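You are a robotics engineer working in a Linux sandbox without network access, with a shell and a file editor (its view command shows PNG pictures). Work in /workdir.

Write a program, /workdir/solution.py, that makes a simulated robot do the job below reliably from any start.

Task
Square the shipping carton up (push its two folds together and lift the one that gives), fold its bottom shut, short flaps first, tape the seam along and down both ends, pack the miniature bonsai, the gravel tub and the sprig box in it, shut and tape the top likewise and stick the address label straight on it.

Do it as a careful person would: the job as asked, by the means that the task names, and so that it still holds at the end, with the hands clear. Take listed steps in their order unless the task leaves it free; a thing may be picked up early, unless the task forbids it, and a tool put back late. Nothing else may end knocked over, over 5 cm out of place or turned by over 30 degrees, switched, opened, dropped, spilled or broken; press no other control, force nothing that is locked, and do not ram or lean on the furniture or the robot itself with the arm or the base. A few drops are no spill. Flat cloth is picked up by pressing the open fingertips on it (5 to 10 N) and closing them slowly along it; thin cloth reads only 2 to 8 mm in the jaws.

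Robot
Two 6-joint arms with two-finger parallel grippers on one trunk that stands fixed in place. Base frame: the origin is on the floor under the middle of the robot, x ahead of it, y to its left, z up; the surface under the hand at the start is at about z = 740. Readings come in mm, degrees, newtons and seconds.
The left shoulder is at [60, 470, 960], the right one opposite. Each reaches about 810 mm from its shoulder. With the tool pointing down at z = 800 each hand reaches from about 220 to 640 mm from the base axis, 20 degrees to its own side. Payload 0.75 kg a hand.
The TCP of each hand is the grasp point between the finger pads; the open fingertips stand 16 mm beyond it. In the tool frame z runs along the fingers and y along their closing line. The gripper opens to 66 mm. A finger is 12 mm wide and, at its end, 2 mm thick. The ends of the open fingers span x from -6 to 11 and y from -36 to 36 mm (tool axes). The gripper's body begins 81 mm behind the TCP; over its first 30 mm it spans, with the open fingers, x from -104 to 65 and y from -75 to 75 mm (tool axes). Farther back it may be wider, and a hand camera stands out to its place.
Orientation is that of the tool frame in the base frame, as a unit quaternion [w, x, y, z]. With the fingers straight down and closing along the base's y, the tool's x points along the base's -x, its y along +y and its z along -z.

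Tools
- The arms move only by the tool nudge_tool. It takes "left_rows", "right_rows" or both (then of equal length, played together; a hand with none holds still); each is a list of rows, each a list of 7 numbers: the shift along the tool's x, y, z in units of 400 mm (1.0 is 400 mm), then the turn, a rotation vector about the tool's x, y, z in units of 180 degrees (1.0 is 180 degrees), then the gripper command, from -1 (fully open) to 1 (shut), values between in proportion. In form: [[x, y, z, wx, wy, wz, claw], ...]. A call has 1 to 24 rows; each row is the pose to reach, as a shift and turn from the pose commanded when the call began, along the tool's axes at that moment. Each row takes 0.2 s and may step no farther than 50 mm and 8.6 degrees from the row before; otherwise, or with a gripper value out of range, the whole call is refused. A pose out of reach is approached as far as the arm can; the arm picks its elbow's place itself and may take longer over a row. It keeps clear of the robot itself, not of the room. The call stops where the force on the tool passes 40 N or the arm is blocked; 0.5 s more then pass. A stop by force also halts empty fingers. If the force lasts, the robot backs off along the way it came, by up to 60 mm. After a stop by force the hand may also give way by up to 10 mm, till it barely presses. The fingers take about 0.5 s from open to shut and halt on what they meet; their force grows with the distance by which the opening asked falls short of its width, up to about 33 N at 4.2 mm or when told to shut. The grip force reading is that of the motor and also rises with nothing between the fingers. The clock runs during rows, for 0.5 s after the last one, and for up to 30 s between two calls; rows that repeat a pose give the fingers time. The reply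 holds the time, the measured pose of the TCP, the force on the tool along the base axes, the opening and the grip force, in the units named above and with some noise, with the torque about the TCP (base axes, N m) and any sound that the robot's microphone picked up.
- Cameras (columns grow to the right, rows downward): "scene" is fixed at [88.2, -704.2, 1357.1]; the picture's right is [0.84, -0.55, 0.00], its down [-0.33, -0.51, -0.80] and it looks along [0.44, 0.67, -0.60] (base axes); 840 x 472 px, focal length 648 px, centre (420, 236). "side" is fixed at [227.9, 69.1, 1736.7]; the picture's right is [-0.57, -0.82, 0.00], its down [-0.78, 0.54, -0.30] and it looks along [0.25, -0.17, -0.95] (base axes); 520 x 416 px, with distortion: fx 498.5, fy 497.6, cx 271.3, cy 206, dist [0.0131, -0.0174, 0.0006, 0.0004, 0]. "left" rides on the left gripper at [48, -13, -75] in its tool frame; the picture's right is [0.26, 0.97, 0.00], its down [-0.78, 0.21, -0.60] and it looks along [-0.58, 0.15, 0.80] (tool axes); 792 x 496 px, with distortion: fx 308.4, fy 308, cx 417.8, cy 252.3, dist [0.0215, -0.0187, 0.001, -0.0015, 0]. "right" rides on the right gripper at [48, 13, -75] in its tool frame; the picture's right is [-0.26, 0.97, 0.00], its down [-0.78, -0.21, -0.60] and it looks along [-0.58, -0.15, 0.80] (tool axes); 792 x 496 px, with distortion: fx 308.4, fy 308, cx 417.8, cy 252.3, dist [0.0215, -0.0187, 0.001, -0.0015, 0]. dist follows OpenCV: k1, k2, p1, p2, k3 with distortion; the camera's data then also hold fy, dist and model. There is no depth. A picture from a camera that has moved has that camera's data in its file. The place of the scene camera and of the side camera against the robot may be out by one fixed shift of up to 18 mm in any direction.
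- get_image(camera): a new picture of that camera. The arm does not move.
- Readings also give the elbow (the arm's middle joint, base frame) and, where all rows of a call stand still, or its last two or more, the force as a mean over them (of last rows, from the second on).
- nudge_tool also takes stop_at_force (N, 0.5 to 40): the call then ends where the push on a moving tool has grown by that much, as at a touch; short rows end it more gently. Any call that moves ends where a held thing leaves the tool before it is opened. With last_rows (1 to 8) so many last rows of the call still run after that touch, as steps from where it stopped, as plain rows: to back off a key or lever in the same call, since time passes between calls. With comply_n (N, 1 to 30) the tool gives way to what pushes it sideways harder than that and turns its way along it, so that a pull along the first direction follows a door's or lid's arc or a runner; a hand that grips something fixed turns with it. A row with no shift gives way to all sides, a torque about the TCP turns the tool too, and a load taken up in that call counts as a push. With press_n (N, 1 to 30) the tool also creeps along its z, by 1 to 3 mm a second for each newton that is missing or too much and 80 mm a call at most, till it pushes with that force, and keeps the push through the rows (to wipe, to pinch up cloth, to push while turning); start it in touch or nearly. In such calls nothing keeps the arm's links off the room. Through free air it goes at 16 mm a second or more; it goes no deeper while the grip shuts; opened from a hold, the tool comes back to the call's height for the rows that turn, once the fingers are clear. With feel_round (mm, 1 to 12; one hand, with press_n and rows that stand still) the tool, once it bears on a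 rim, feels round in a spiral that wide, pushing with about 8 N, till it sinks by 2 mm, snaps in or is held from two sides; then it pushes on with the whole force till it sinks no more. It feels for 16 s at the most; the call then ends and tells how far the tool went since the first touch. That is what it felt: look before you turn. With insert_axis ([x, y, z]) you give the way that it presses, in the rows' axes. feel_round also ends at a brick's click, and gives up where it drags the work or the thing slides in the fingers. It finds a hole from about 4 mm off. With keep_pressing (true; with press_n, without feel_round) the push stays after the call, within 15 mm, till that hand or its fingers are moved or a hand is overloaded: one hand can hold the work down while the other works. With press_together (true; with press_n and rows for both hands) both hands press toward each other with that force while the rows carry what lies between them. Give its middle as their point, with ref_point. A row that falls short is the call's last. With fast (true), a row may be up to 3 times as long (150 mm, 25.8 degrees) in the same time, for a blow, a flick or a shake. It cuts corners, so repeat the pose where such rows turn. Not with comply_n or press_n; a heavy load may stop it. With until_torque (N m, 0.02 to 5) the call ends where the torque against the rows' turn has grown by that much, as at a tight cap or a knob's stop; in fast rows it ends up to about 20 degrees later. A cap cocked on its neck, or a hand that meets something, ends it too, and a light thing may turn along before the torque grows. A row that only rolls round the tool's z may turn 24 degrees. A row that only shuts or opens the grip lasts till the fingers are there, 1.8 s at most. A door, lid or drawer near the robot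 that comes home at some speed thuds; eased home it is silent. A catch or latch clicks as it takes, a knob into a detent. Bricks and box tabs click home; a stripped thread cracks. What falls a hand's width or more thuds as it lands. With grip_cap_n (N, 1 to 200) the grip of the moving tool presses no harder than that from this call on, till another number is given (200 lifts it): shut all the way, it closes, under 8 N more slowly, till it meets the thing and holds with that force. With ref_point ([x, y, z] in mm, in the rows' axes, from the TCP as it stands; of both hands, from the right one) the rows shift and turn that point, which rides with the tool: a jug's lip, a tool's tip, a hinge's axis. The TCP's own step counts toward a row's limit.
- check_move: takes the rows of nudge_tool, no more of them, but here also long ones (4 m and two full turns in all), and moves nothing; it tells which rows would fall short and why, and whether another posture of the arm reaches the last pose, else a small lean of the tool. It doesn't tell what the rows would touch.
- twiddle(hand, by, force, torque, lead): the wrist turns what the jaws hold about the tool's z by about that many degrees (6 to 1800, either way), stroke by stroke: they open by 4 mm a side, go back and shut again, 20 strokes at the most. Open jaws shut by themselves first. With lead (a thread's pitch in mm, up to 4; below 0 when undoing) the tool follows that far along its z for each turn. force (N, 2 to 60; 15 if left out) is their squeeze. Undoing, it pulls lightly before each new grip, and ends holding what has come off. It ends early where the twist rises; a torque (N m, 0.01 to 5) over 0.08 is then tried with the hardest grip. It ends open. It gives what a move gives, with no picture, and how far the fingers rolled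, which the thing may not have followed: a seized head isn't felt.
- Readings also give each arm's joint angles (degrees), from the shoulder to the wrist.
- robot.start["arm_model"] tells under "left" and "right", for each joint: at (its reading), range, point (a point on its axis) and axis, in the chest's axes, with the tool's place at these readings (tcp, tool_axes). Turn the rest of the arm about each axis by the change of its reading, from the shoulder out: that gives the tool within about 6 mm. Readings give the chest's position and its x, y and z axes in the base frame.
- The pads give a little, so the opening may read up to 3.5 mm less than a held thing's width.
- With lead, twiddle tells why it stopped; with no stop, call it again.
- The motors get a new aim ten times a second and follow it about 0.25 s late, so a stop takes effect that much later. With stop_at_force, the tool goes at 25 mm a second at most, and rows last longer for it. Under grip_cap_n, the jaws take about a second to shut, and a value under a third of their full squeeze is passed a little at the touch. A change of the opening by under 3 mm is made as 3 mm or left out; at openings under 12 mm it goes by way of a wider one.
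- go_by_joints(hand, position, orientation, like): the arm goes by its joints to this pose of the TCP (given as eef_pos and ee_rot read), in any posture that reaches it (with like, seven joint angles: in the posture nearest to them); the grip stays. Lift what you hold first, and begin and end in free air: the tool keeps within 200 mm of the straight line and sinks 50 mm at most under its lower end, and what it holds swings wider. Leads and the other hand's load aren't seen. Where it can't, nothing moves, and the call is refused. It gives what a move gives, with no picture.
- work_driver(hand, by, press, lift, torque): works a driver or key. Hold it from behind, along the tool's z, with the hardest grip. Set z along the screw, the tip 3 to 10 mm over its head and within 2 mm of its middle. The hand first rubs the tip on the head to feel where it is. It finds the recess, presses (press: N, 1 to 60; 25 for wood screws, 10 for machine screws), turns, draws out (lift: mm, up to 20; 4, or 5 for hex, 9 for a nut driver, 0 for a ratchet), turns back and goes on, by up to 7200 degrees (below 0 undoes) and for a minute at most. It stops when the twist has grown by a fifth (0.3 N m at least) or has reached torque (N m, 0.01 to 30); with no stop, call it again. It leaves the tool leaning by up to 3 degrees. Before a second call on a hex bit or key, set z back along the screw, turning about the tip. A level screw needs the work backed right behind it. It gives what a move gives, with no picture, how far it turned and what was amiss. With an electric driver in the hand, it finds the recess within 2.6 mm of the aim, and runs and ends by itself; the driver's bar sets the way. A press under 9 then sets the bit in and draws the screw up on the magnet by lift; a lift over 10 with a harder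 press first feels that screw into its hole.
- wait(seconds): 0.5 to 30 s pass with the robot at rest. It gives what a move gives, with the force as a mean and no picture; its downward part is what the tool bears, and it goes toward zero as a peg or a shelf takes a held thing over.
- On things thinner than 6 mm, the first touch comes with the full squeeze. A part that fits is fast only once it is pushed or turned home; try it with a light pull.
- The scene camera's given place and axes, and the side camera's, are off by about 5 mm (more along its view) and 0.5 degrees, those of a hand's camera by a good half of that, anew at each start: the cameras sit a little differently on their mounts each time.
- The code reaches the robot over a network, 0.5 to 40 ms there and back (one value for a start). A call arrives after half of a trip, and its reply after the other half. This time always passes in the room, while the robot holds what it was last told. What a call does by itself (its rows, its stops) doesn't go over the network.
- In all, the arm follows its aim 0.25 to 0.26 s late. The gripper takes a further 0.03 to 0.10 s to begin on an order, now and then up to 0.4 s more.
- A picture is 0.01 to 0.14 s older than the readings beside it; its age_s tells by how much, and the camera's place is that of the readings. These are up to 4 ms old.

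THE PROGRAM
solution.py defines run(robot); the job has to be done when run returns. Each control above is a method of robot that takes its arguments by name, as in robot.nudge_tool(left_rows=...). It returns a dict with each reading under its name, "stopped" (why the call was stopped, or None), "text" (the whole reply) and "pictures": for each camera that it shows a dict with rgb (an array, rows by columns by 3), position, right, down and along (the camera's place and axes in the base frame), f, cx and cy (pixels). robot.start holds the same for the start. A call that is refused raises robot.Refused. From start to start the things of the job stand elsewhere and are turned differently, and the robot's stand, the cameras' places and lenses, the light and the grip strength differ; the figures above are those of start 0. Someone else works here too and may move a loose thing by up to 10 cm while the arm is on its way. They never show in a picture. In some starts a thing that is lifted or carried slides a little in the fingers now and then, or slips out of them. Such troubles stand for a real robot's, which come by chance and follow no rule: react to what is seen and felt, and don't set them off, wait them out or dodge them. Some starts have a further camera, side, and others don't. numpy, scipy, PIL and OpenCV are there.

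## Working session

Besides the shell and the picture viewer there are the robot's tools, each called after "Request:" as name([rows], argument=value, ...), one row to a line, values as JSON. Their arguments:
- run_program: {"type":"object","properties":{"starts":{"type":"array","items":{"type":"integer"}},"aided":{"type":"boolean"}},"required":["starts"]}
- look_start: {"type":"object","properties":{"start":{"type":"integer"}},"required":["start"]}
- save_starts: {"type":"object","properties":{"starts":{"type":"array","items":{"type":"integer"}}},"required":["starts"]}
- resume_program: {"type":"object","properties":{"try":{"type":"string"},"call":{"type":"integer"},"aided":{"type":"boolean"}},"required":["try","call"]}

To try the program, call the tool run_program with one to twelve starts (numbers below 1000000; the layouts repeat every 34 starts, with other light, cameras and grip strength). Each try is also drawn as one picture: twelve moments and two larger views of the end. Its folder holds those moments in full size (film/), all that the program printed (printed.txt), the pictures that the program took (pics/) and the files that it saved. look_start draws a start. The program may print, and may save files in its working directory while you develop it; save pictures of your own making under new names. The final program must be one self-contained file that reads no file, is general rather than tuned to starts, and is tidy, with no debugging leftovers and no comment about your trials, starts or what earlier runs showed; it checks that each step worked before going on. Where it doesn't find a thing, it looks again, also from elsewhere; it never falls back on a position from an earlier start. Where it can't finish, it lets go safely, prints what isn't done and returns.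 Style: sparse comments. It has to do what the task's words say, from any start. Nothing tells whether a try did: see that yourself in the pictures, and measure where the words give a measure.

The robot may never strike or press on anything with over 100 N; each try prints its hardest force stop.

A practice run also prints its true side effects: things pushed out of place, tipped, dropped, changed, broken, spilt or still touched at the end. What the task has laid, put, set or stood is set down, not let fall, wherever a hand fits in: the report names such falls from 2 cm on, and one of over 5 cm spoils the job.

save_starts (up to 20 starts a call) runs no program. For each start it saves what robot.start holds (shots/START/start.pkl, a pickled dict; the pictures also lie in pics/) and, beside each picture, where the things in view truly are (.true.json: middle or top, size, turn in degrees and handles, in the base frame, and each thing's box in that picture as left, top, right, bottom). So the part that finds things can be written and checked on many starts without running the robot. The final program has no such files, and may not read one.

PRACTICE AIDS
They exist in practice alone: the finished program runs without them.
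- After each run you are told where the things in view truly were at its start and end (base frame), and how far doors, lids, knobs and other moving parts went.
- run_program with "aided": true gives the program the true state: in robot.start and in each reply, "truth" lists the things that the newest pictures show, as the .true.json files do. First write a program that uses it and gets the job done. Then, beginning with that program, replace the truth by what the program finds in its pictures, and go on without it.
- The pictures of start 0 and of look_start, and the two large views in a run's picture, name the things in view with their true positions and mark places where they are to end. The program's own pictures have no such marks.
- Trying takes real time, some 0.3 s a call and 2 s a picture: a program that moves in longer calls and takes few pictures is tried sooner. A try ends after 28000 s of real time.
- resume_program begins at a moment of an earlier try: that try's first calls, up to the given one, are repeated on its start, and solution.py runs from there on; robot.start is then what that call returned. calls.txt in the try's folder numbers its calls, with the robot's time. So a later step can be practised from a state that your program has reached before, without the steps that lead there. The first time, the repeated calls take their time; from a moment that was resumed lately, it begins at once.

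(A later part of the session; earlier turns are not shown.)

```bash
cd /workdir && grep -H 'Trouble in the step "pack' runs/1[0-3]*/out.txt runs/136*/printed.txt | sed 's/runs\///; s/\/out.txt:Trouble in the step//' | cut -c1-150; echo; for r in runs/1[1-3]*; do [ -f $r/out.txt ] && grep -q '== 12' $r/out.txt && echo $r; done | wc -l; sed -n '1,200p' src/b_rig.py
```

```text
107_start38 "pack the items": stopped in row 4 (left hand): the held thing left the tool; the commanded pose is now the measured one
107_start39 "pack the items": the bonsai was not found
107_start39 "pack the items": the bonsai was not found
107_start39 "pack the items": the bonsai was not found
107_start39 "pack the items": the bonsai was not found
107_start39 "pack the items": the bonsai was not found
107_start78 "pack the items": stopped in row 1 (left hand): the held thing left the tool; the commanded pose is now the measured one
111_start53 "pack the items": the gravel tub has slipped out
112_start50 "pack the items": stopped in row 6 (left hand): the held thing left the tool; the commanded pose is now the measured one
113_start63 "pack the items": stopped in row 9 (left hand): the held thing left the tool; the commanded pose is now the measured one
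113_start63 "pack the items": the sprig box was missed
113_start63 "pack the items": the sprig box was missed
113_start63 "pack the items": the sprig box was missed
113_start63 "pack the items": the sprig box was missed
115_start63 "pack the items": the items are still in the way
115_start63 "pack the items": the items are still in the way
115_start63 "pack the items": the items are still in the way
115_start63 "pack the items": the items are still in the way
115_start63 "pack the items": the items are still in the way
119_start70 "pack the items": stopped in row 7 (left hand): the held thing left the tool; the commanded pose is now the measured one
119_start73 "pack the items": the gravel tub has slipped out
119_start76 "pack the items": stopped in row 5 (left hand): the held thing left the tool; the commanded pose is now the measured one
119_start92 "pack the items": stopped in row 10 (left hand): the held thing left the tool; the commanded pose is now the measured one
119_start92 "pack the items": stopped in row 10 (left hand): the held thing left the tool; the commanded pose is now the measured one
119_start94 "pack the items": the sprig box has slipped out
122_start102 "pack the items": stopped in row 7 (left hand): the held thing left the tool; the commanded pose is now the measured one
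122_start105 "pack the items": stopped in row 5 (left hand): the held thing left the tool; the commanded pose is now the measured one
122_start128 "pack the items": stopped in row 8 (left hand): the held thing left the tool; the commanded pose is now the measured one
123_start110 "pack the items": stopped in row 5 (left hand): the held thing left the tool; the commanded pose is now the measured one
126_start209 "pack the sprig box": stopped in row 6 (left hand): the held thing left the tool; the commanded pose is now the measured one
126_start211 "pack the gravel tub": the gravel tub has slipped out
126_start212 "pack the sprig box": stopped in row 1 (left hand): the force on the tool passed its limit at 51 N (the readings are from after the stop)
132_start215 "pack the sprig box": the fingers met something on their way to the sprig box
132_start224 "pack the gravel tub": the gravel tub has slipped out
132_start234 "pack the sprig box": stopped in row 6 (left hand): the held thing left the tool; the commanded pose is now the measured one
134_start235 "pack the gravel tub": the gravel tub was missed
134_start243 "pack the sprig box": the sprig box has slipped out
135_start248 "pack the gravel tub": stopped in row 9 (left hand): the held thing left the tool; the commanded pose is now the measured one
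136_start260/printed.txt:Trouble in the step "pack the sprig box": stopped in row 6 (left hand): the held thing left the tool; the commanded pose is n
136_start266/printed.txt:Trouble in the step "pack the sprig box": the sprig box on its side was missed
136_start266/printed.txt:Trouble in the step "pack the bonsai": stopped in row 7 (left hand): the held thing left the tool; the commanded pose is now 

110

#: Moving the soft arms
class Arm:
    """One arm: what it was told, what it should reach, and the errors of its joints, its camera and its stand."""
    def __init__(self,hand,reading):
        self.hand=hand; self.error=np.zeros(18); self.gap=66.; self.margin=0.; self.taken_at=None
        self.update(reading); self.forget(); self.hold(None); camera=reading['pictures'][hand]; p,R=self.read
        self.lens=(R.T@(np.array(camera['position'])-p),R.T@camera_axes(camera))
    def update(self,reading):
        w,x,y,z=reading[self.hand+'_ee_rot']
        self.read=(np.array(reading[self.hand+'_eef_pos'],float),Rotation.from_quat([x,y,z,w]).as_matrix())
        self.angles=self.refined(np.delete(reading[self.hand+'_joint angles'],2),*self.read)
        self.opening=reading[self.hand+'_opening']; self.force=np.array(reading[self.hand+'_force'],float)
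    def refined(self,q,p,R):
        """Joint readings sharpened by the finer reading of the tool's pose."""
        rough,axes=fk(self.hand,q); J=jacobian(self.hand,q); J[:3]*=5
        error=np.r_[(p-rough)/200,np.radians(spin_of(R@axes.T))]
        return q+np.degrees(np.linalg.solve(J.T@J+.01*np.eye(6),J.T@error))
    def forget(self):
        self.told=self.read; self.lost=True; self.goal=None; self.bias=np.zeros(6); self.way=np.zeros(6); self.exert()
    def hold(self,name,*load): self.held,self.load,self.width=name,load,self.opening if name else 0
    def exert(self,force=(0,0,0),torque=(0,0,0)): self.wrench=np.r_[force,torque].astype(float)
    @property
    def q(self): return self.angles+self.error[:6]
    @property
    def pose(self): return mounted(self.hand,self.error[12:],*fk(self.hand,self.q))
    @property
    def aim(self): return self.goal or self.pose
    @property
    def miss(self): return self.pose[0]-self.aim[0]
    def distance(self,points):
        (centres,),radii=arm_balls(self.hand,self.q,self.gap,self.load); squares=(points**2).sum(-1)[...,None]-2*points@centres.T+(centres**2).sum(-1)
        return (np.sqrt(np.maximum(squares,0))-radii).min(-1)
    def give(self,direction):
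        """Millimetres that the tool yields for each newton along a direction."""
        lever=direction@jacobian(self.hand,self.q)[:3]
        return 1000*(lever*lever/STIFFNESS).sum()
    def solved(self,p,R,near): return ik(self.hand,*mounted(self.hand,-self.error[12:],p,R),near)
    def reaches(self,pose):
        q=self.solved(*pose[:2],self.q)
        return q is not None and abs(q[4])>=8 and (q>Q_LOW).all() and (q<Q_HIGH).all()
    def line(self,p,R=None,gap=None,step=40.):
        p0,R0=self.aim; turn=np.zeros(3) if R is None else spin_of(R0.T@R)
        n=int(max(1,np.ceil(norm(p-p0)/step),np.ceil(norm(turn)/7)))
        return [(p0+(p-p0)*k/n,R0@spin(turn*k/n),gap) for k in range(1,n+1)]
    def toward(self,p,R=None,step=40.): return list(takewhile(self.reaches,self.line(p,R,step=step))) or[self.aim]
    def commands(self,path):
        """Poses to ask for so that the tool truly follows the path and exerts its wrench."""
        q=moved=self.q; out=[]
        for p,R,*gap in path:
            q=self.solved(p,R,q)
            if q is None or abs(q[4])<6 or (q<Q_LOW-6).any() or (q>Q_HIGH+6).any(): raise Trouble(f'the {self.hand} hand cannot reach {np.round(p)}')
            sag,friction=slack(self.hand,q); going=np.abs(q-moved)>.06
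            self.way=np.where(going,np.sign(q-moved),self.way*.7); moved=np.where(going,q,moved)
            strain=np.degrees(jacobian(self.hand,q).T@self.wrench/STIFFNESS)
            asked=np.clip(q-self.error[:6]-sag+friction*self.way+self.bias+strain,Q_LOW+.3,Q_HIGH-.3)
            out.append((*fk(self.hand,asked),gap[0] if gap else None))
        self.goal=tuple(path[-1][:2])
        return out

class Rig:
    """Both arms, the cameras and the things that the arms must keep clear of."""
    def __init__(self,robot):
        self.robot=robot; self.arms={hand:Arm(hand,robot.start) for hand in HANDS}
        self.things={}; self.places={}; self.packed=[]; self.astray=set(); self.carton=self.gun=self.gun_home=None; self.turning=self.label_laid=False; self.label_turn=0; self.edge=self.ground=None; self.heard=''; self.scene_error=np.zeros(6); self.tints={}
    def __getitem__(self,hand): return self.arms[hand]
    def call(self,control,**arguments):
        try: reply=getattr(self.robot,control)(**arguments)
        except self.robot.Refused as refusal: raise Trouble(f'{control} was refused: {refusal}')
        for arm in self.arms.values(): arm.update(reply)
        self.heard+=' '+(reply.get('heard') or '')
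        return reply
    def wait(self,seconds): self.call('wait',seconds=seconds)
    def play(self,paths,**options):
        """Runs a path of (position, orientation, finger gap) for one hand or both together."""
        n=max(map(len,paths.values())); asked={h:self[h].commands(path+path[-1:]*(n-len(path))) for h,path in paths.items()}
        rows={h:[] for h in paths}; last={h:self[h].told for h in paths}
        for k in range(n):
            steps={h:(asked[h][k][0]-last[h][0],spin_of(last[h][1].T@asked[h][k][1])) for h in paths}
            m=int(max(max(norm(shift)/49,norm(turn)/8.4) for shift,turn in steps.values()))+1
            for h,(shift,turn) in steps.items():
                rows[h]+=[(last[h][0]+shift*j/m,last[h][1]@spin(turn*j/m),asked[h][k][2]) for j in range(1,m+1)]; last[h]=asked[h][k]
        n=len(rows[h])
        for batch in np.array_split(np.arange(n),(n+23)//24):
            arguments={}
            for h in paths:
                arm=self[h]; p0,R0=arm.told; arguments[h+'_rows']=[]
                for p,R,gap in(rows[h][k] for k in batch):
                    arm.gap=arm.gap if gap is None else gap
                    row=(*((p-p0)@R0/400),*(spin_of(R0.T@R)/180),np.clip(1-arm.gap/33,-1,1))
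                    arguments[h+'_rows'].append([float(value) for value in row])
                arm.told=(p,R)
            self.check(self.call('nudge_tool',**arguments,**options),paths)
    def check(self,reply,moved):
        """Raises Trouble if a move was stopped or fell well short, or if a hand has lost what it held."""
        shortfalls=[float(mm)+2*float(turn) for mm,turn in re.findall(r'short by ([\d.]+) mm and ([\d.]+)',reply['text'])]
        short=max(shortfalls,default=99*('out of reach' in reply['text'])); why=reply['stopped'] or 'a pose was out of reach'*(short>8)
        for hand,arm in self.arms.items():
            if why and(hand in moved or hand in why): arm.forget()
            elif short and hand in moved: arm.lost=True
            if why and hand in moved and "robot's body" in reply['text']: arm.margin+=min(short,20)+4
            if hand in why and 'left the tool' in why or arm.opening<arm.width-12: why=why or f'the {arm.held} has slipped out'; self.lose(hand)
        if why: raise Trouble(why)
    def lose(self,hand):
        """Notes that a thing has slipped out of a hand, and about where."""
        arm=self[hand]
        if arm.held in self.places and arm.held not in self.things:
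            p,R=arm.pose; self.places[arm.held]=np.r_[(p+R@np.vstack(arm.load)[:,:3].mean(0))[:2],self.places[arm.held][2]]
        arm.hold(None); arm.gap=66.
    def move(self,hand,p,R=None,gap=None,step=40.): self.play({hand:self[hand].line(p,R,gap,step)})
    def shift(self,hand,by,gap=None,step=40.): self.move(hand,self[hand].aim[0]+by,None,gap,step)
    def move_both(self,poses,step=40.): self.play({h:self[h].line(*pose,step=step) for h,pose in poses.items()})
    def withdraw(self,step=25.,**shifts):
        """Takes the push off hands and shifts them, each as far as it can go."""
        for hand in shifts: self[hand].exert()
        self.play({h:self[h].toward(self[h].aim[0]+by,step=step) for h,by in shifts.items()})
    def grip(self,hands,gap,rows=4,force=200): self.play({h:[(*self[h].aim,gap)]*rows for h in hands},grip_cap_n=force)
    def settle(self,*hands,tolerance=1.,tries=4,most=1.5):
        """Trims the joints' aim until the tools stand where they should."""
        for _ in range(tries):
            off=[self[h] for h in hands if norm(self[h].miss)>tolerance]
            if not off: break
            for arm in off: arm.bias=np.clip(arm.bias+.85*(arm.solved(*arm.aim,arm.q)-arm.q),-most,most)
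            self.play({arm.hand:[arm.aim] for arm in off})
    def hop(self,hand,q):
        """Goes by the joints, which also makes the commanded pose known again."""
        arm=self[hand]; asked=np.clip(q-arm.error[:6]-slack(hand,q)[0],Q_LOW+.3,Q_HIGH-.3); p,R=fk(hand,asked); x,y,z,w=Rotation.from_matrix(R).as_quat().tolist()
        self.call('go_by_joints',hand=hand,position=p.tolist(),orientation=[w,x,y,z],like=np.insert(asked,2,0).tolist())
        arm.told=(p,R); arm.goal=mounted(hand,arm.error[12:],*fk(hand,q)); arm.lost=False
    def clearance(self,hand,Q,gap=None,skip=(),alone=False):
        """Distance from the arm to the table, the trunk, the known things and the other arm, for each posture."""
        arm=self[hand]; centres,radii=arm_balls(hand,Q,arm.gap if gap is None else gap,arm.load)
        gaps=[block_gap(thing,centres) for name,thing in self.things.items() if name not in skip]
        gaps.append(np.maximum(centres[...,0]-174,centres[...,2]-846)+8+30*alone)
        gaps.append(np.maximum(norm(centres[...,:2]-shoulder(hand)[:2],axis=-1)-105,centres[...,2]-1020)+999*(np.arange(len(radii))>=len(radii)-8))
        if 'table' not in skip: gaps.append(centres[...,2]-TABLE)
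        if not alone: gaps.append(self[OTHER[hand]].distance(centres)-10)
        return (np.min(gaps,0)-radii).min(1)
    def rate(self,hand,path,gap=0,skip=('carton','table'),enough=15):
        """How comfortably a hand can follow a path; below zero it cannot."""
        room,Q=postures(hand,path,self[hand].margin)
        return room if Q is None else min(room,self.clearance(hand,Q,gap,skip,True).min(),enough)
    def route(self,hand,start,end,gap,room=25.):
        """A way through joint space, found with two random trees."""
        ends=self.clearance(hand,np.array([start,end]),gap)-3; rng=np.random.default_rng(1)
        def span(a,b): return norm((a-b)*[8,8,6,3,4,1.5],axis=-1)
        def free(a,b):
            Q=np.linspace(a,b,int(span(a,b)/22)+2); needed=np.minimum(ends[0]+room/250*span(Q,start),ends[1]+room/250*span(Q,end))
            return (self.clearance(hand,Q,gap)>=np.minimum(room,needed)).all()
        if free(start,end): return [start,end]
        low=[-60,-80,22,-170,min(16,start[4],end[4]),-170]; trees=([[start]],[[end]])
        for k in range(1500):
            scatter=rng.normal(size=6)*[8,12,12,20,15,20]*rng.uniform(.3,1.5+k/200)
            q=np.clip(start+(end-start)*rng.choice([0,1,rng.random()])+scatter,low,Q_HIGH-8); joined=[]
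            for tree in trees:
                branch=min(tree,key=lambda way:span(way[-1],q))
                if free(branch[-1],q): tree.append(branch+[q]); joined.append(branch)
            if len(joined)==2: break
        else:
            if room>8: return self.route(hand,start,end,gap,room-20)
            raise Trouble(f'there is no free way for the {hand} hand')
        way=joined[0]+[q]+joined[1][::-1]
        for _ in range(25):
            i,j=sorted(rng.choice(len(way)-1,2,replace=False)); a,b=(way[n]+(way[n+1]-way[n])*rng.random() for n in(i,j))
            if free(a,b): way=way[:i+1]+[a,b]+way[j+1:]
        return way
    def travel(self,hand,pose,gap=None,then=()):
        """Goes round all known things to a pose, in the posture that suits the path which follows."""
        arm=self[hand]; Q=postures(hand,[pose,*then])[1]; gap=None if arm.held else gap
        if Q is None or spare(hand,Q,-12)<-4: raise Trouble(f'the {hand} hand cannot reach {np.round(pose[0])}')
        if arm.lost: self.hop(hand,arm.q)
        way=self.route(hand,arm.q,Q[0],max(arm.gap,gap or 0)); Q=np.vstack([np.linspace(a,b,30) for a,b in zip(way,way[1:])])
        p,R=chains(hand,Q)[2:]; turns=np.degrees(Rotation.from_matrix(R[:-1].transpose(0,2,1)@R[1:]).magnitude())
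        cost=np.r_[0,np.cumsum(np.max([norm(np.diff(p,axis=0),axis=1)/40,turns/7.2,np.abs(np.diff(Q,axis=0)).max(1)/11],0)+1e-9)]
        marks=np.linspace(0,cost[-1],int(cost[-1])+2)[1:]; rows=[]; side=np.sign(arm.q[4]); arm.bias=np.zeros(6); arm.exert()
        for q in np.stack([np.interp(marks,cost,joint) for joint in Q.T],1):
            if q[4]*side>=9: rows.append((*fk(hand,q),gap)); continue
            if rows: self.play({hand:rows})
            self.hop(hand,q); rows=[]; side=np.sign(q[4])*(abs(q[4])>=9)
        self.play({hand:rows or [(*pose[:2],gap)]})
    def look(self,*cameras): return [View(self,name,self.robot.get_image(camera=name)['pictures'][name]) for name in cameras]
```

```bash
cd /workdir && for r in 107_start38 107_start78 111_start53 112_start50 113_start63 119_start70 119_start73 119_start76 119_start92 119_start94 122_start102 122_start105 122_start128 123_start110 126_start209 126_start211 132_start224 132_start234 134_start243 135_start248; do echo "# $r: $(grep -v '^ *$' runs/$r/out.txt | grep -A14 -E 'Trouble in the step "pack.*(left the tool|slipped)' | grep -E '^(pack|[0-9]+ (found|take)|==)' | head -3 | cut -c1-105 | tr '\n' '~')"; done; sed -n '1,/^class Carton/p' src/c_see.py
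```

```text
# 107_start38: pack_all:1342 pack:1334 play:204 check:213~649 take sprig box 459,363,-0.1 |T 453,364,757 y0 t0 0,0,36,20~677 take gravel tub 553,309,0 |T 547,312,771 y73 t0 80,21,58,0~
# 107_start78: pack_all:1342 pack:1336 set_down:790 move:220 play:204 check:213~== 11 fold the top flaps #805~
# 111_start53: pack_all:1353 pack:1343 move:220 play:204 check:213~747 take gravel tub 302,374,0 |T 300,377,771 y-24 t0 320,21,58,0~776 take bonsai 450,311,0 |T 449,314,783 y99 t0 340,2,34,0~
# 112_start50: pack_all:1356 pack:1346 move:220 play:204 check:213~826 take sprig box 352,275,-74 |T 359,276,757 y105 t0 180,0,36,20~852 take gravel tub 523,308,0 |T 531,309,771 y-58 t0 40,21,58,0~
# 113_start63: pack_all:1356 pack:1346 move:220 play:204 check:213~653 take sprig box 397,342,64 |T 391,334,765 y64 t90 0,0,36,20~pack_all:1356 pack:1345 take:795~
# 119_start70: pack_all:1407 pack:1397 move:221 play:204 check:214~957 found gravel tub 449,322,0 74 449,322,-0.2 100 0.6,0.6,2.7 |T 444,321,771 y-2 t0~961 take gravel tub 446,322,0 |T 444,321,771 y-2 t0 340,21,58,0~
# 119_start73: pack_all:1407 pack:1397 move:221 play:204 check:214~727 found gravel tub 507,327,0 84 507,325,-0.8 97 3,3,3 |T 501,327,771 y104 t0~730 take gravel tub 507,325,0 |T 501,327,771 y104 t0 20,21,58,0~
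# 119_start76: pack_all:1407 pack:1397 move:221 play:204 check:214~827 found gravel tub 338,322,0 81 343,322,-0.2 97 0.6,0.5,2.6 |T 337,324,771 y-83 t0~830 take gravel tub 343,323,0 |T 337,324,771 y-83 t0 340,21,58,0~
# 119_start92: pack_all:1407 pack:1397 play:204 check:214~1022 found bonsai on its side 590,370,-110 73 587,371,-110 60 0.8,0.6,1.5 |T 587,372,766 y-16 t90~1026 take bonsai on its side 588,373,-109 |T 587,372,766 y-16 t90 0,40,26,-15~
# 119_start94: pack_all:1407 pack:1397 move:221 play:204 check:214~742 found sprig box 437,295,20 54 437,298,14.5 99 3,3,3 |T 444,297,757 y14 t0~745 take sprig box 436,296,14.7 |T 444,297,757 y14 t0 0,0,36,20~
# 122_start102: pack_all:1414 pack:1404 move:224 play:207 check:217~857 found bonsai 361,302,0 80 358,303,0.3 66 0.5,0.6,2.6 |T 360,301,783 y159 t0~861 take bonsai 356,304,0 |T 360,301,783 y159 t0 340,2,34,0~
# 122_start105: pack_all:1414 pack:1404 move:224 play:207 check:217~698 found bonsai 413,310,0 80 419,309,0.4 77 0.5,0.5,2.6 |T 425,304,783 y-96 t0~702 take bonsai 418,309,0 |T 425,304,783 y-96 t0 340,2,34,0~
# 122_start128: pack_all:1414 pack:1404 move:224 play:207 check:217~655 found sprig box 523,330,30 58 520,329,36 95 3,3,3 |T 529,329,757 y35 t0~655 found sprig box on its side 523,325,40 59 523,325,36 47 3,3,3 |T 529,329,757 y35 t0~
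# 123_start110: pack_all:1414 pack:1404 move:224 play:207 check:217~1071 found sprig box 437,299,-70 62 435,299,-72 99 0.5,0.6,0.4 |T 429,299,757 y108 t0~1075 take sprig box 434,300,-73 |T 429,299,757 y108 t0 0,0,36,20~
# 126_start209: pack:1415 move:224 play:207 check:217~820 found sprig box 473,303,-30 61 472,304,-35 98 0.6,0.6,0.5 |T 467,306,757 y145 t0~820 found sprig box on its side 473,308,-40 58 475,303,-34 49 0.7,0.6,0.8 |T 467,306,757 y145 t0~
# 126_start211: pack:1415 move:224 play:207 check:217~672 found gravel tub 369,248,0 77 371,244,-0.2 100 3,3,3 |T 369,239,771 y174 t0~675 take gravel tub 370,244,0 |T 369,239,771 y174 t0 80,21,58,0~
# 132_start224: pack:1429 move:224 play:207 check:217~675 found gravel tub 391,290,0 77 396,293,1.5 81 3,3,3 |T 388,290,771 y155 t0~678 take gravel tub 394,290,0 |T 388,290,771 y155 t0 60,21,58,0~
# 132_start234: pack:1429 move:224 play:207 check:217~647 found sprig box 308,313,30 66 307,314,33 99 0.5,0.5,0.4 |T 310,313,757 y-148 t0~647 found sprig box on its side 433,328,80 0 310,309,33 69 0.5,0.5,0.5 |T 310,313,757 y-148 t0~
# 134_start243: pack:1429 move:224 play:207 check:217~647 found sprig box 444,231,-20 61 443,229,-24 91 3,3,3 |T 438,232,757 y156 t0~647 found sprig box on its side 444,231,-20 56 446,234,-24 61 3,3,3 |T 438,232,757 y156 t0~
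# 135_start248: pack:1434 move:224 play:207 check:217~726 found gravel tub 466,339,0 75 468,337,-0.2 95 3,3,3 |T 472,339,771 y136 t0~729 take gravel tub 468,337,0 |T 472,339,771 y136 t0 0,21,58,0~

#: Seeing
def camera_axes(picture):
    u,_,v=np.linalg.svd(np.array([picture['right'],picture['down'],picture['along']],float).T)
    return u@v
def ramp(x,low,high): return np.clip((x-low)/(high-low),0,1)
def colour_is(kind,colours):
    """How well balanced colours (log red/green, log green/blue, log brightness) suit a kind of surface."""
    a,b,light=np.moveaxis(colours,-1,0)
    if kind=='table': return ramp(-a,.12,.22)*ramp(-np.abs(b),-.3,-.2)
    if kind=='solid': return 1-colour_is('table',colours)
    if kind=='card': return ramp(a+b,.16,.3)*ramp(a,-.02,.06)*ramp(b-.4*a,-.1,0)
    if kind=='red': return ramp(a,.4,.6)*ramp(-np.abs(b),-.45,-.33)
    if kind=='green': return ramp(-a,.15,.3)*ramp(b,.22,.4)
    if kind=='purple': return np.maximum(ramp(a,0,.12)*ramp(-b,.12,.28),ramp(np.minimum(a,-b),.01,.04)*ramp(light,.05,.2)*ramp(-a,-.35,-.25))
    if kind=='white': return ramp(-np.hypot(a,b),-.24,-.14)*ramp(light,-.1,.15)
    return ramp(-np.hypot(a,b),-.26,-.16)*ramp(-light,.35,.6)

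class Raster:
    """An image that is kept as short integers and read between its pixels."""
    def __init__(self,image): self.unit=np.float32(np.abs(image).max()/32000+1e-9); self.pixels=np.int16(image/self.unit)
    def __call__(self,uv): return self.unit*cv2.remap(self.pixels,uv.astype(np.float32),None,cv2.INTER_LINEAR,borderMode=cv2.BORDER_REPLICATE)

class View:
    """A picture with balanced colours, the true place of its camera and the arms as they stood."""
    def __init__(self,rig,name,picture):
        self.name=name; self.screens=(); self.given=(np.array(picture['position'],float),camera_axes(picture))
        self.focal=np.array([picture['f'],picture.get('fy',picture['f'])]); self.centre=np.array([picture['cx'],picture['cy']])-.5
        self.dist=np.array(picture.get('dist',[0]*5),float); self.size=np.array(picture['rgb'].shape[1::-1])
        balls=[arm_balls(arm.hand,arm.q,arm.opening) for arm in rig.arms.values()]
        self.balls=np.vstack([np.c_[centres[0],radii] for centres,radii in balls])
        if name=='scene': self.place(rig.scene_error)
        else:
            arm=rig[name]; self.lens=arm.lens; R=self.given[1]@arm.lens[1].T
            self.angles=arm.refined(arm.angles,self.given[0]-R@arm.lens[0],R); self.place(arm.error)
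        self.balls=self.balls[norm(self.balls[:,:3]-self.p,axis=1)>self.balls[:,3]+12]
        rgb=cv2.GaussianBlur(picture['rgb'].astype(np.float32),(0,0),.7); self.rgb=Raster(rgb); self.colours=Raster(self.balanced(rgb,rig.tints))
    def balanced(self,rgb,tints):
        """Makes up for clipped channels, and takes out the camera's colour cast and exposure by the look of the table or the card."""
        logs=np.log(rgb+8); image=np.dstack([logs[...,0]-logs[...,1],logs[...,1]-logs[...,2],logs.mean(2)])
        clipped=ramp(rgb,243,251); both=clipped[...,:2]*clipped[...,1:]; image[...,0]+=.15*ramp(255-rgb.min(2),12,30)*(clipped[...,0]-both[...,1])
        points=patch(320,700,-500,440,TABLE,12)[None]; uv=self.pixels(points); colours=Raster(image)(uv); a,b,light=np.moveaxis(colours,-1,0); lit=self.shows(points)&(light>4)
        teal,card=lit&(a<-.18)&(np.abs(b)<.25),lit&(np.abs(a-.19)<.26)&(np.abs(b-.34)<.2); count,tint=tints.get(self.name,(0,np.zeros(2)))
        for seen,usual,worth in((teal,(-.36,.03),1),(card,(.2,.33),.1)):
            unclipped=colours[seen&(self.rgb(uv).max(2)<240)]
            if len(unclipped)>max(40,count/worth,.6*seen.sum()): count,tint=tints[self.name]=len(unclipped)*worth,np.median(unclipped[:,:2],0)-usual
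        image[...,:2]-=np.float32(tint)*(1-both); image[...,2]-=np.median(light[teal]) if teal.sum()>30 else 5
        return image
    def place(self,error):
        if self.name=='scene': self.p,self.R=self.given[0]+error[:3],spin(error[3:])@self.given[1]
        else:
            p,R=mounted(self.name,error[12:],*fk(self.name,self.angles+error[:6])); self.p,self.R=p+R@(self.lens[0]+error[6:9]),R@spin(error[9:12])@self.lens[1]
    def pixels(self,points):
        local=(points-self.p)@self.R; x,y=np.moveaxis(np.clip(local[...,:2]/np.maximum(local[...,2:],1),-4,4),-1,0)
        k=self.dist; r2=np.minimum(x*x+y*y,3.2); radial=1+r2*(k[0]+r2*(k[1]+r2*k[4]))
        bent=[x*radial+2*k[2]*x*y+k[3]*(r2+2*x*x),y*radial+k[2]*(r2+2*y*y)+2*k[3]*x*y]
        return np.stack(bent,-1)*self.focal+self.centre
    def shows(self,points):
        """Whether points lie within the picture and not behind an arm or a screen."""
        uv=self.pixels(points); rays=points-self.p; depth=norm(rays,axis=-1,keepdims=True); to_balls=self.balls[:,:3]-self.p; along=rays@to_balls.T/depth
        hidden=((to_balls**2).sum(1)-along**2<self.balls[:,3]**2)&(along>0)&(along<depth+self.balls[:,3])
        shown=(rays@self.R[:,2]>15)&(uv>3).all(-1)&(uv<self.size-4).all(-1)&~hidden.any(-1)
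        for planes in self.screens: shown[shown]=entry(self.p,rays[shown],planes)>.97
        return shown
    def over_table(self,points):
        """Whether points surely have the table as their background."""
        rays=points-self.p; x,y,_=(self.p+rays*(TABLE-self.p[2])/np.minimum(rays[:,2:],-1e-6)).T
        return (x>330)&(x<900)&(y>-650)&(y<390)
    def past(self,carton):
        """This view, for things that the carton may hide."""
        view=copy(self); view.screens=[faces(board) for _,board in carton.parts()] if carton else()
        return view
    def votes(self,kind,points):
        """+1 where a grid of points shows that kind of surface, -1 where it shows another, 0 where it is hidden."""
        colours=self.colours(self.pixels(points)); known=self.shows(points)*(1 if kind=='dark' else 1-colour_is('dark',colours))
        return (2*colour_is(kind,colours)-1)*known,known

def slab(corner,a,b,c): ring=corner+np.array([a*0,a,a+b,b]); return np.array([ring,ring+c])
def brick(low,high): low=np.array(low,float); return slab(low,*np.diag(high-low))
def drum(x,y,z0,z1,r0,r1=None,n=20):
    angles=np.arange(n)*360/n
    return np.array([np.c_[x+r*cos(angles),y+r*sin(angles),np.full(n,z)] for z,r in((z0,r0),(z1,r1 or r0))])
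def bar(x0,x1,y,z,half_width,half_height,radius):
    angles=np.arange(15,360,30); ring=np.c_[cos(angles),sin(angles)]; ring=np.sign(ring)*(np.array([half_width,half_height])-radius)+radius*ring+(y,z)
    return np.array([np.c_[np.full(12,x),ring] for x in(x0,x1)])
def placed(parts,p,R): return [(kind,prism@R.T+p) for kind,prism in parts]
def faces(prism):
    """Outward normals and offsets of a prism's sides and two caps."""
    ring=prism[0]; cap=cross(ring[1]-ring[0],ring[2]-ring[1]); points=np.vstack([ring,prism[:,0]])
    normals=unit(np.vstack([cross(np.roll(ring,-1,0)-ring,prism[1]-ring),cap,cap]))
    normals*=np.sign(((points-prism.mean((0,1)))*normals).sum(1))[:,None]
    return normals,(normals*points).sum(1)
def entry(eye,rays,planes):
    """Where along each ray a convex body begins; infinite if the ray misses it."""
    slope=rays@planes[0].T+1e-9; t=(planes[1]-planes[0]@eye)/slope
    near,far=np.where(slope<0,t,0).max(1),np.where(slope>0,t,np.inf).min(1)
    return np.where(near<far,near,np.inf)
def corners(parts): return np.vstack([prism.reshape(-1,3) for _,prism in parts])
def outline(view,parts,step):
    """Points on the visible outline of the parts, as weights on their corners, with outward directions and kinds."""
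    points=corners(parts); planes=[faces(prism) for _,prism in parts]; rows=[]; first=0
    for number,(kind,prism) in enumerate(parts):
        n=prism.shape[1]; front=planes[number][0]@view.p>planes[number][1]
        for i in range(n if kind else 0):
            j=(i+1)%n
            for a,b,face in((i,j,n),(n+i,n+j,n+1),(j,n+j,j)):
                if front[i]!=front[face]:
                    count=int(norm(points[first+a]-points[first+b])/step+.5); rows+=[(first+a,first+b,(k+.5)/count,number) for k in range(count)]
        first+=2*n
    a,b,t,owner=np.array(rows).reshape(-1,4).T; a,b,owner=a.astype(int),b.astype(int),owner.astype(int); index=np.arange(len(t))
    weights=np.zeros((len(t),len(points))); weights[index,a]=1-t; weights[index,b]=t
    on=weights@points; rays=on-view.p; along=unit(points[b]-points[a]); out=unit(cross(along,rays))
    out*=np.sign(((on-np.array([prism.mean((0,1)) for _,prism in parts])[owner])*out).sum(1))[:,None]
    margin=out*norm(rays,axis=1,keepdims=True)*4/view.focal[0]; kinds=np.array([kind for kind,_ in parts])[owner]; keep=view.shows(on)&view.shows(on+margin)
    probes=np.vstack([rays+margin*t for t in(.12,.5,1)])
    for (kind,_),body in zip(parts,planes):
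        keep&=entry(view.p,probes,body).reshape(3,-1).min(0)>np.where((kinds==kind)|(kinds=='solid'),9,1)
    uv=view.pixels(on); normal=unit((view.pixels(on+along)-uv)[:,::-1]*[1,-1]+1e-9)
    normal*=np.sign(((view.pixels(on+out)-uv)*normal).sum(1))[:,None]
    return weights[keep],uv[keep],normal[keep],kinds[keep]
def edges(view,parts,reach,step):
    """Where the picture shows the parts' outline, searched up to reach pixels to either side."""
    weights,uv,normal,kinds=outline(view,parts,step)
    if not len(uv): return weights,uv,normal,0
    offsets=np.arange(-reach-4,reach+4.1,.5); line=uv[:,None]+normal[:,None]*offsets[:,None]; colours=view.colours(line); rgb=view.rgb(line)
    inside=np.zeros(line.shape[:2]); dark=colour_is('dark',colours)*np.isin(kinds,('card','solid'))[:,None]
    for kind in set(kinds): inside[kinds==kind]=colour_is(kind,colours[kinds==kind])
    inside*=1-dark; outside=(1-inside)*(1-dark); slope=norm(rgb[:,9:-7]-rgb[:,7:-9],axis=2)
    gate=np.maximum(inside[:,3:-13],inside[:,:-16])*np.minimum(outside[:,13:-3],outside[:,16:])
    peak=np.pad((slope[:,1:-1]>=slope[:,:-2])&(slope[:,1:-1]>=slope[:,2:]),((0,0),(1,1)))
    score=peak*(gate>.4)*(slope>4)*np.sqrt(slope)*gate/(1+(offsets[8:-8]/reach)**2); k=score.argmax(1); found=score.max(1)>0
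    before,at,after=(slope[np.arange(len(k)),np.clip(k+i,0,slope.shape[1]-1)] for i in(-1,0,1))
    shift=offsets[8:-8][k]+.25*(before-after)/np.minimum(before-2*at+after,-1e-6)
    vague=(dark.max(1)>.5)|(inside[:,-6:].mean(1)>.5)&~view.over_table(weights@corners(parts))
    return weights[found],(uv+normal*shift[:,None])[found],normal[found],(found|~vague).sum()
def solve(errors,x,guess,spread,scale,groups=None):
    """Robust least squares near a guess. Each group of errors may share a small shift of its picture."""
    J=np.stack([(errors(x+step)-errors(x-step))*5 for step in np.eye(len(x))*.1],1); e=errors(x); prior=1/np.asarray(spread,float)**2; start=x-guess
    if groups is not None: J=np.c_[J,groups]; prior=np.r_[prior,[1.5]*groups.shape[1]]; start=np.r_[start,np.zeros(groups.shape[1])]
    step=np.zeros(len(prior))
    for width in scale*np.array([3,2,1.4,1,1,1]):
        weight=.25/(1+((e+J@step)/width)**2)**2; H=J.T@(J*weight[:,None])+np.diag(prior)
        step=-np.linalg.solve(H,J.T@(weight*e)+prior*start)
    return x+step[:len(x)],e+J@step,np.sqrt(np.diag(np.linalg.inv(H)))[:len(x)]
def fit(views,shape,guess,spread,reaches=(24,12,6,4),step=7.):
    """Fits the numbers of a shape to its outline. Returns them, the share of outline confirmed, and their uncertainty."""
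    x=guess=np.array(guess,float)
    for reach in reaches:
        seen=[edges(view,shape(x),reach,step) for view in views]; total=sum(s[3] for s in seen)
        if sum(len(s[1]) for s in seen)<10: return guess,0.,np.array(spread,float)
        def errors(x):
            points=corners(shape(x))
            return np.concatenate([((view.pixels(weights@points)-uv)*normal).sum(1) for view,(weights,uv,normal,_) in zip(views,seen)])
        groups=np.vstack([np.kron(np.eye(len(views))[k],s[2]) for k,s in enumerate(seen)])
        x,left,doubt=solve(errors,x,guess,spread,max(1.5,reach/3),groups)
    close=np.concatenate([np.maximum(2,1.8*view.focal[0]/norm(s[0]@corners(shape(x))-view.p,axis=1)) for view,s in zip(views,seen)])
    return x,(np.abs(left)<close).sum()/total,doubt
def search(views,marks,low,high,heads,cell=5.,taken=()):
    """Best place and heading on the table for marks (kind, points on the thing), with the share of votes for it."""
    size=int(max(np.hypot(*points[:,:2].T).max() for _,points in marks)/cell)+1
    X,Y=np.meshgrid(*(np.arange(a-size*cell,b+(size+1)*cell,cell) for a,b in zip(low,high))); layers=[]
    for kind,points in marks:
        heights=np.round(points[:,2]/6)*6
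        for z in set(heights):
            votes,known=np.sum([view.votes(kind,np.dstack([X,Y,X*0+TABLE+z])) for view in views],0)
            layers.append(((votes/(known+.5)).astype(np.float32),points[heights==z]))
    best=(-np.inf,None); barred=sum(block_gap(thing,np.dstack([X,Y,X*0+TABLE+9])[size:-size,size:-size])<10 for thing in taken)
    for head in heads:
        score=-1e4*barred
        for votes,points in layers:
            kernel=np.zeros((2*size+1,)*2,np.float32); i,j=(np.round(points@rz(head).T/cell).astype(int)+size).T[:2]; np.add.at(kernel,(j,i),1)
            score=score+cv2.matchTemplate(votes,kernel,cv2.TM_CCORR)
        j,i=np.unravel_index(score.argmax(),score.shape); share=score[j,i]/sum(len(points) for _,points in marks)
        if share>best[0]: best=(share,np.array([low[0]+i*cell,low[1]+j*cell,head]))
    return best[::-1]
def patch(x0,x1,y0,y1,z,step=10):
    return np.array([(x,y,z) for x in np.linspace(x0,x1,int((x1-x0)/step)+1) for y in np.linspace(y0,y1,int((y1-y0)/step)+1)],float)

FLAPS=('left','right','front','back')
class Carton:
```

```bash
cd /workdir && awk '$0+0>=735 && $0+0<=830' runs/136_start266/calls.txt | cut -c1-70 | paste - - - | column -t -s$'\t' | cut -c1-200 | head -5; head -3 runs/136_start266/calls.txt; grep -n -i "left the tool" runs/136_start266/calls.txt | cut -c1-200; ls runs/136_start266/pics | grep png | sed 's/.png//' | sort -n | awk -F_ '$1>600 && $1<900' | tr '\n' ' '
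```

```text
1 0.1 s get_image
2 0.1 s get_image
3 0.2 s get_image
603_scene 604_left 605_right 616_scene 617_left 618_right 638_scene 639_left 640_right 651_scene 652_left 653_right 668_scene 669_left 670_right 693_scene 694_left 695_right 697_left 698_scene 711_scene 713_left 716_right 719_left 722_right 724_left 726_left 728_left 730_left 731_scene 733_left 734_scene 743_scene 744_left 745_right 757_left 759_left 760_scene 768_scene 769_left 770_right 787_left 789_left 790_scene 805_scene 807_left 810_right 813_left 816_right 818_left 820_left 824_scene 825_left 826_right 838_scene 839_left 840_right 844_scene 845_left 846_right 857_scene 858_left 859_right 865_scene 866_left 867_right 882_scene 883_left 884_right 891_left 894_scene 895_left 896_right bash: column: command not found
```

```bash
cd /workdir && sed -n '788,806p' runs/136_start266/calls.txt | tr '\n' ';'; python3 - <<'E'
import cv2,numpy as np
out=[]
for n in ('757_left','787_left','790_scene','805_scene','818_left','820_left'):
    i=cv2.resize(cv2.imread(f'runs/136_start266/pics/{n}.png'),(640,400)); cv2.putText(i,n,(2,14),0,.5,(0,255,255),1); out.append(i)
cv2.imwrite('tmp/m.png',np.vstack([np.hstack(out[i:i+2]) for i in range(0,len(out),2)]))
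E
```

```text
788 1081.1 s nudge_tool;789 1081.9 s nudge_tool;790 1081.9 s get_image;791 1082.0 s get_image;792 1082.0 s get_image;793 1083.3 s nudge_tool;794 1084.2 s nudge_tool;795 1084.9 s nudge_tool;796 1085.6 s nudge_tool;797 1086.5 s nudge_tool;798 1087.7 s nudge_tool;799 1088.9 s nudge_tool;800 1090.2 s nudge_tool;801 1091.7 s nudge_tool;802 1093.7 s nudge_tool;803 1095.2 s nudge_tool;804 1095.2 s get_image;805 1095.3 s get_image;806 1095.3 s get_image;
```

View /workdir/tmp/m.png

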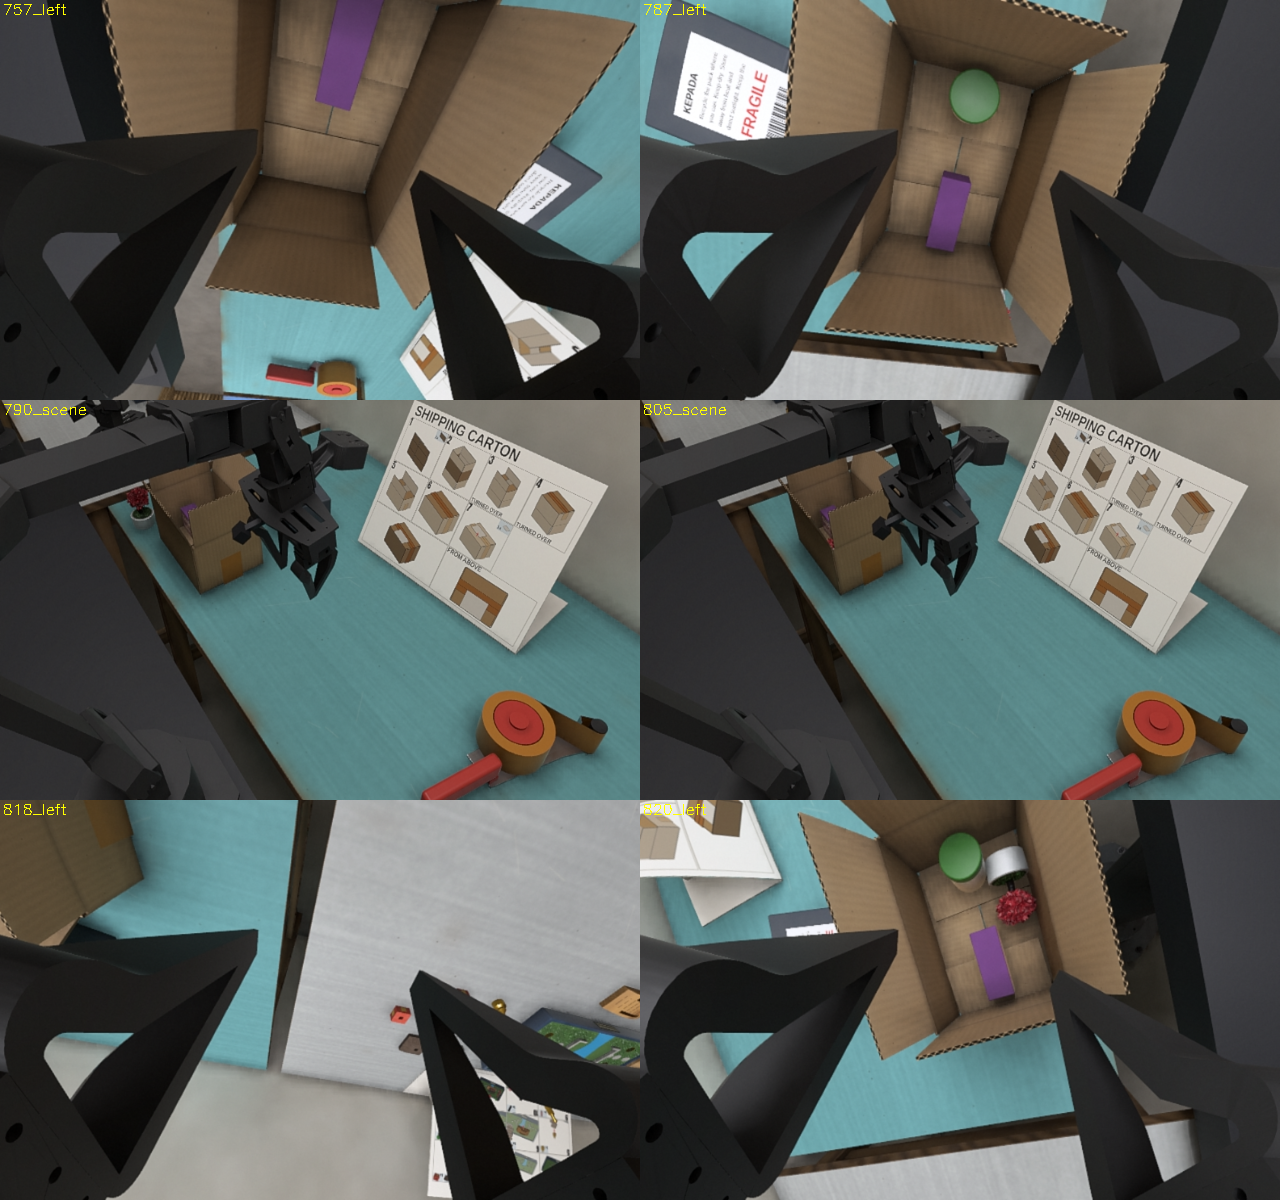

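```bash
cd /workdir && cat tmp/sub.py; sed -n '/^def hand_balls/,/^def block(/p' src/a_kin.py | head -40; cat src/i_tape.py | sed -n '/^def lay_tape/,$p'; grep -n "did not take" -B12 src/i_tape.py | cut -c1-260 | head -30
```

```text
def sub(f,*pairs):
    s=open('/workdir/src/'+f.removesuffix('.py')+'.py').read()
    for a,b in zip(pairs[::2],pairs[1::2]):
        assert s.count(a)==1,(f,a,s.count(a)); s=s.replace(a,b)
    open('/workdir/src/'+f.removesuffix('.py')+'.py','w').write(s)
def hand_balls(hand,gap):
    """Spheres (x, y, z, radius) that cover the gripper, in tool axes."""
    fingers=[(0,s*(gap/2+y),z,r) for s in(-1,1) for y,z,r in((1,12,6),(4,0,11),(8,-18,17),(12,-40,24),(12,-62,26))]
    rail=[(x,y,-85,18) for x in(-17,17) for y in(-60,-30,0,30,60)]+[(-15,y,-113,16) for y in(-60,60)]
    body=[(-5,0,-115,42),(0,0,-160,42),(0,0,-200,45),(-90,0,-113,35),(-55,0,-110,25),(50,13*SIDE[hand],-85,25)]
    return np.array(fingers+rail+body,float)
def arm_balls(hand,Q,gap,load=()):
    elbow,wrist,p,R=chains(hand,np.atleast_2d(Q)); balls=np.vstack([hand_balls(hand,gap),*load]); t=np.linspace(0,.85,5)[:,None]
    centres=[p[:,None]+balls[:,:3]@R.transpose(0,2,1),elbow[:,None]+(wrist-elbow)[:,None]*t,shoulder(hand)+(elbow-shoulder(hand))[:,None]*t[2:]]
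    return np.concatenate(centres,1),np.r_[balls[:,3],[40]*5,[50]*3]
def spare(hand,Q,margin=0.):
    """Least room to the joint limits, the wrist's singularity, full stretch and the robot's trunk."""
    Q=np.atleast_2d(Q); centres,radii=arm_balls(hand,Q,66); stretch=norm(chains(hand,Q)[1]-shoulder(hand),axis=1).max()
    trunk=(np.maximum(centres[...,0]-174,centres[...,2]-846)-radii).min()+3-margin
    lean=np.abs(Q[:,4:5])*np.c_[cos(Q[:,3]),sin(Q[:,3])]; bend=norm(np.linspace(lean,np.vstack([lean[1:],lean[-1]]),6),axis=-1)
    return min((Q-Q_LOW).min(),(Q_HIGH-Q).min(),bend.min()-10,(592-stretch)*.7,trunk)
def postures(hand,path,margin=0.):
    """The better of the two wrist branches along a path of poses: its spare room and joint angles."""
    Q=[ik(hand,p,R) for p,R,*_ in path]
    if any(q is None for q in Q): return -99,None
    Q=np.unwrap(Q,period=360,axis=0); other=(Q-Q[0])*[1,1,1,1,-1,1]+flipped(Q[0])
    return max(((spare(hand,x,margin),x) for x in(Q,other)),key=lambda option:min(option[0],20)+3*(option[1][0,4]>0))
def block(origin,head,*spans):
def lay_tape(rig):
    """One strip: up the right end, along the seam and down the left end."""
    carton,left,right=rig.carton,rig['left'],rig['right']; stroke=Stroke(rig,(142,12,141,0,0))
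    rig.travel('right',gun_pose(carton,rig.gun,150,92,118),None,stroke_path(carton,rig.gun)); right.exert(UP*3); stroke.look()
    rig.move('right',*gun_pose(carton,rig.gun,142,12,141),step=20); rig.settle('right',most=3)
    try:
        if not(tape_first_end(rig,stroke) and tape_seam(rig,stroke) and tape_last_end(rig,stroke)): raise Trouble('the tape did not take')
    finally:
        u,_,swing=stroke.key[:3]
        if right.held:
            right.exert(UP*3)
            for key in((u+8*np.sign(u),ON_TOP+50,max(swing,60)),(150,ON_TOP+110,110)): rig.play({'right':right.toward(*gun_pose(carton,rig.gun,*key))})
        rig.withdraw(left=UP*70-left.aim[1][:,2]*30); left.hold(None)
    if track(rig,('left',),('front','back')).front<80: raise Trouble('the tape does not hold the flaps')
150-def tape_last_end(rig,stroke):
151-    """Tipping the gun at the bottom brings its blade to the tape."""
152-    before=stroke.rips; steady(rig,14 if rig.carton.closed_below else 18,-3)
153-    if not stroke.land([(-134,ON_TOP+5,33,0,0)],(-ON_END,44),(0,1),(-1,0)): return False
154-    stroke.through((-ON_END,32,32,8,0),step=4); stroke.look(); stroke.through((-ON_END,12,32,8,0),step=5); stroke.look(); laid=stroke.rips>=before+2 and 'snap' not in rig.heard
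155-    stroke.through((-ON_END,12,56,7,0)); stroke.look(); stroke.through((-142,20,55,0,0),step=30); return laid
156-def lay_tape(rig):
157-    """One strip: up the right end, along the seam and down the left end."""
158-    carton,left,right=rig.carton,rig['left'],rig['right']; stroke=Stroke(rig,(142,12,141,0,0))
159-    rig.travel('right',gun_pose(carton,rig.gun,150,92,118),None,stroke_path(carton,rig.gun)); right.exert(UP*3); stroke.look()
160-    rig.move('right',*gun_pose(carton,rig.gun,142,12,141),step=20); rig.settle('right',most=3)
161-    try:
162:        if not(tape_first_end(rig,stroke) and tape_seam(rig,stroke) and tape_last_end(rig,stroke)): raise Trouble('the tape did not take')
```

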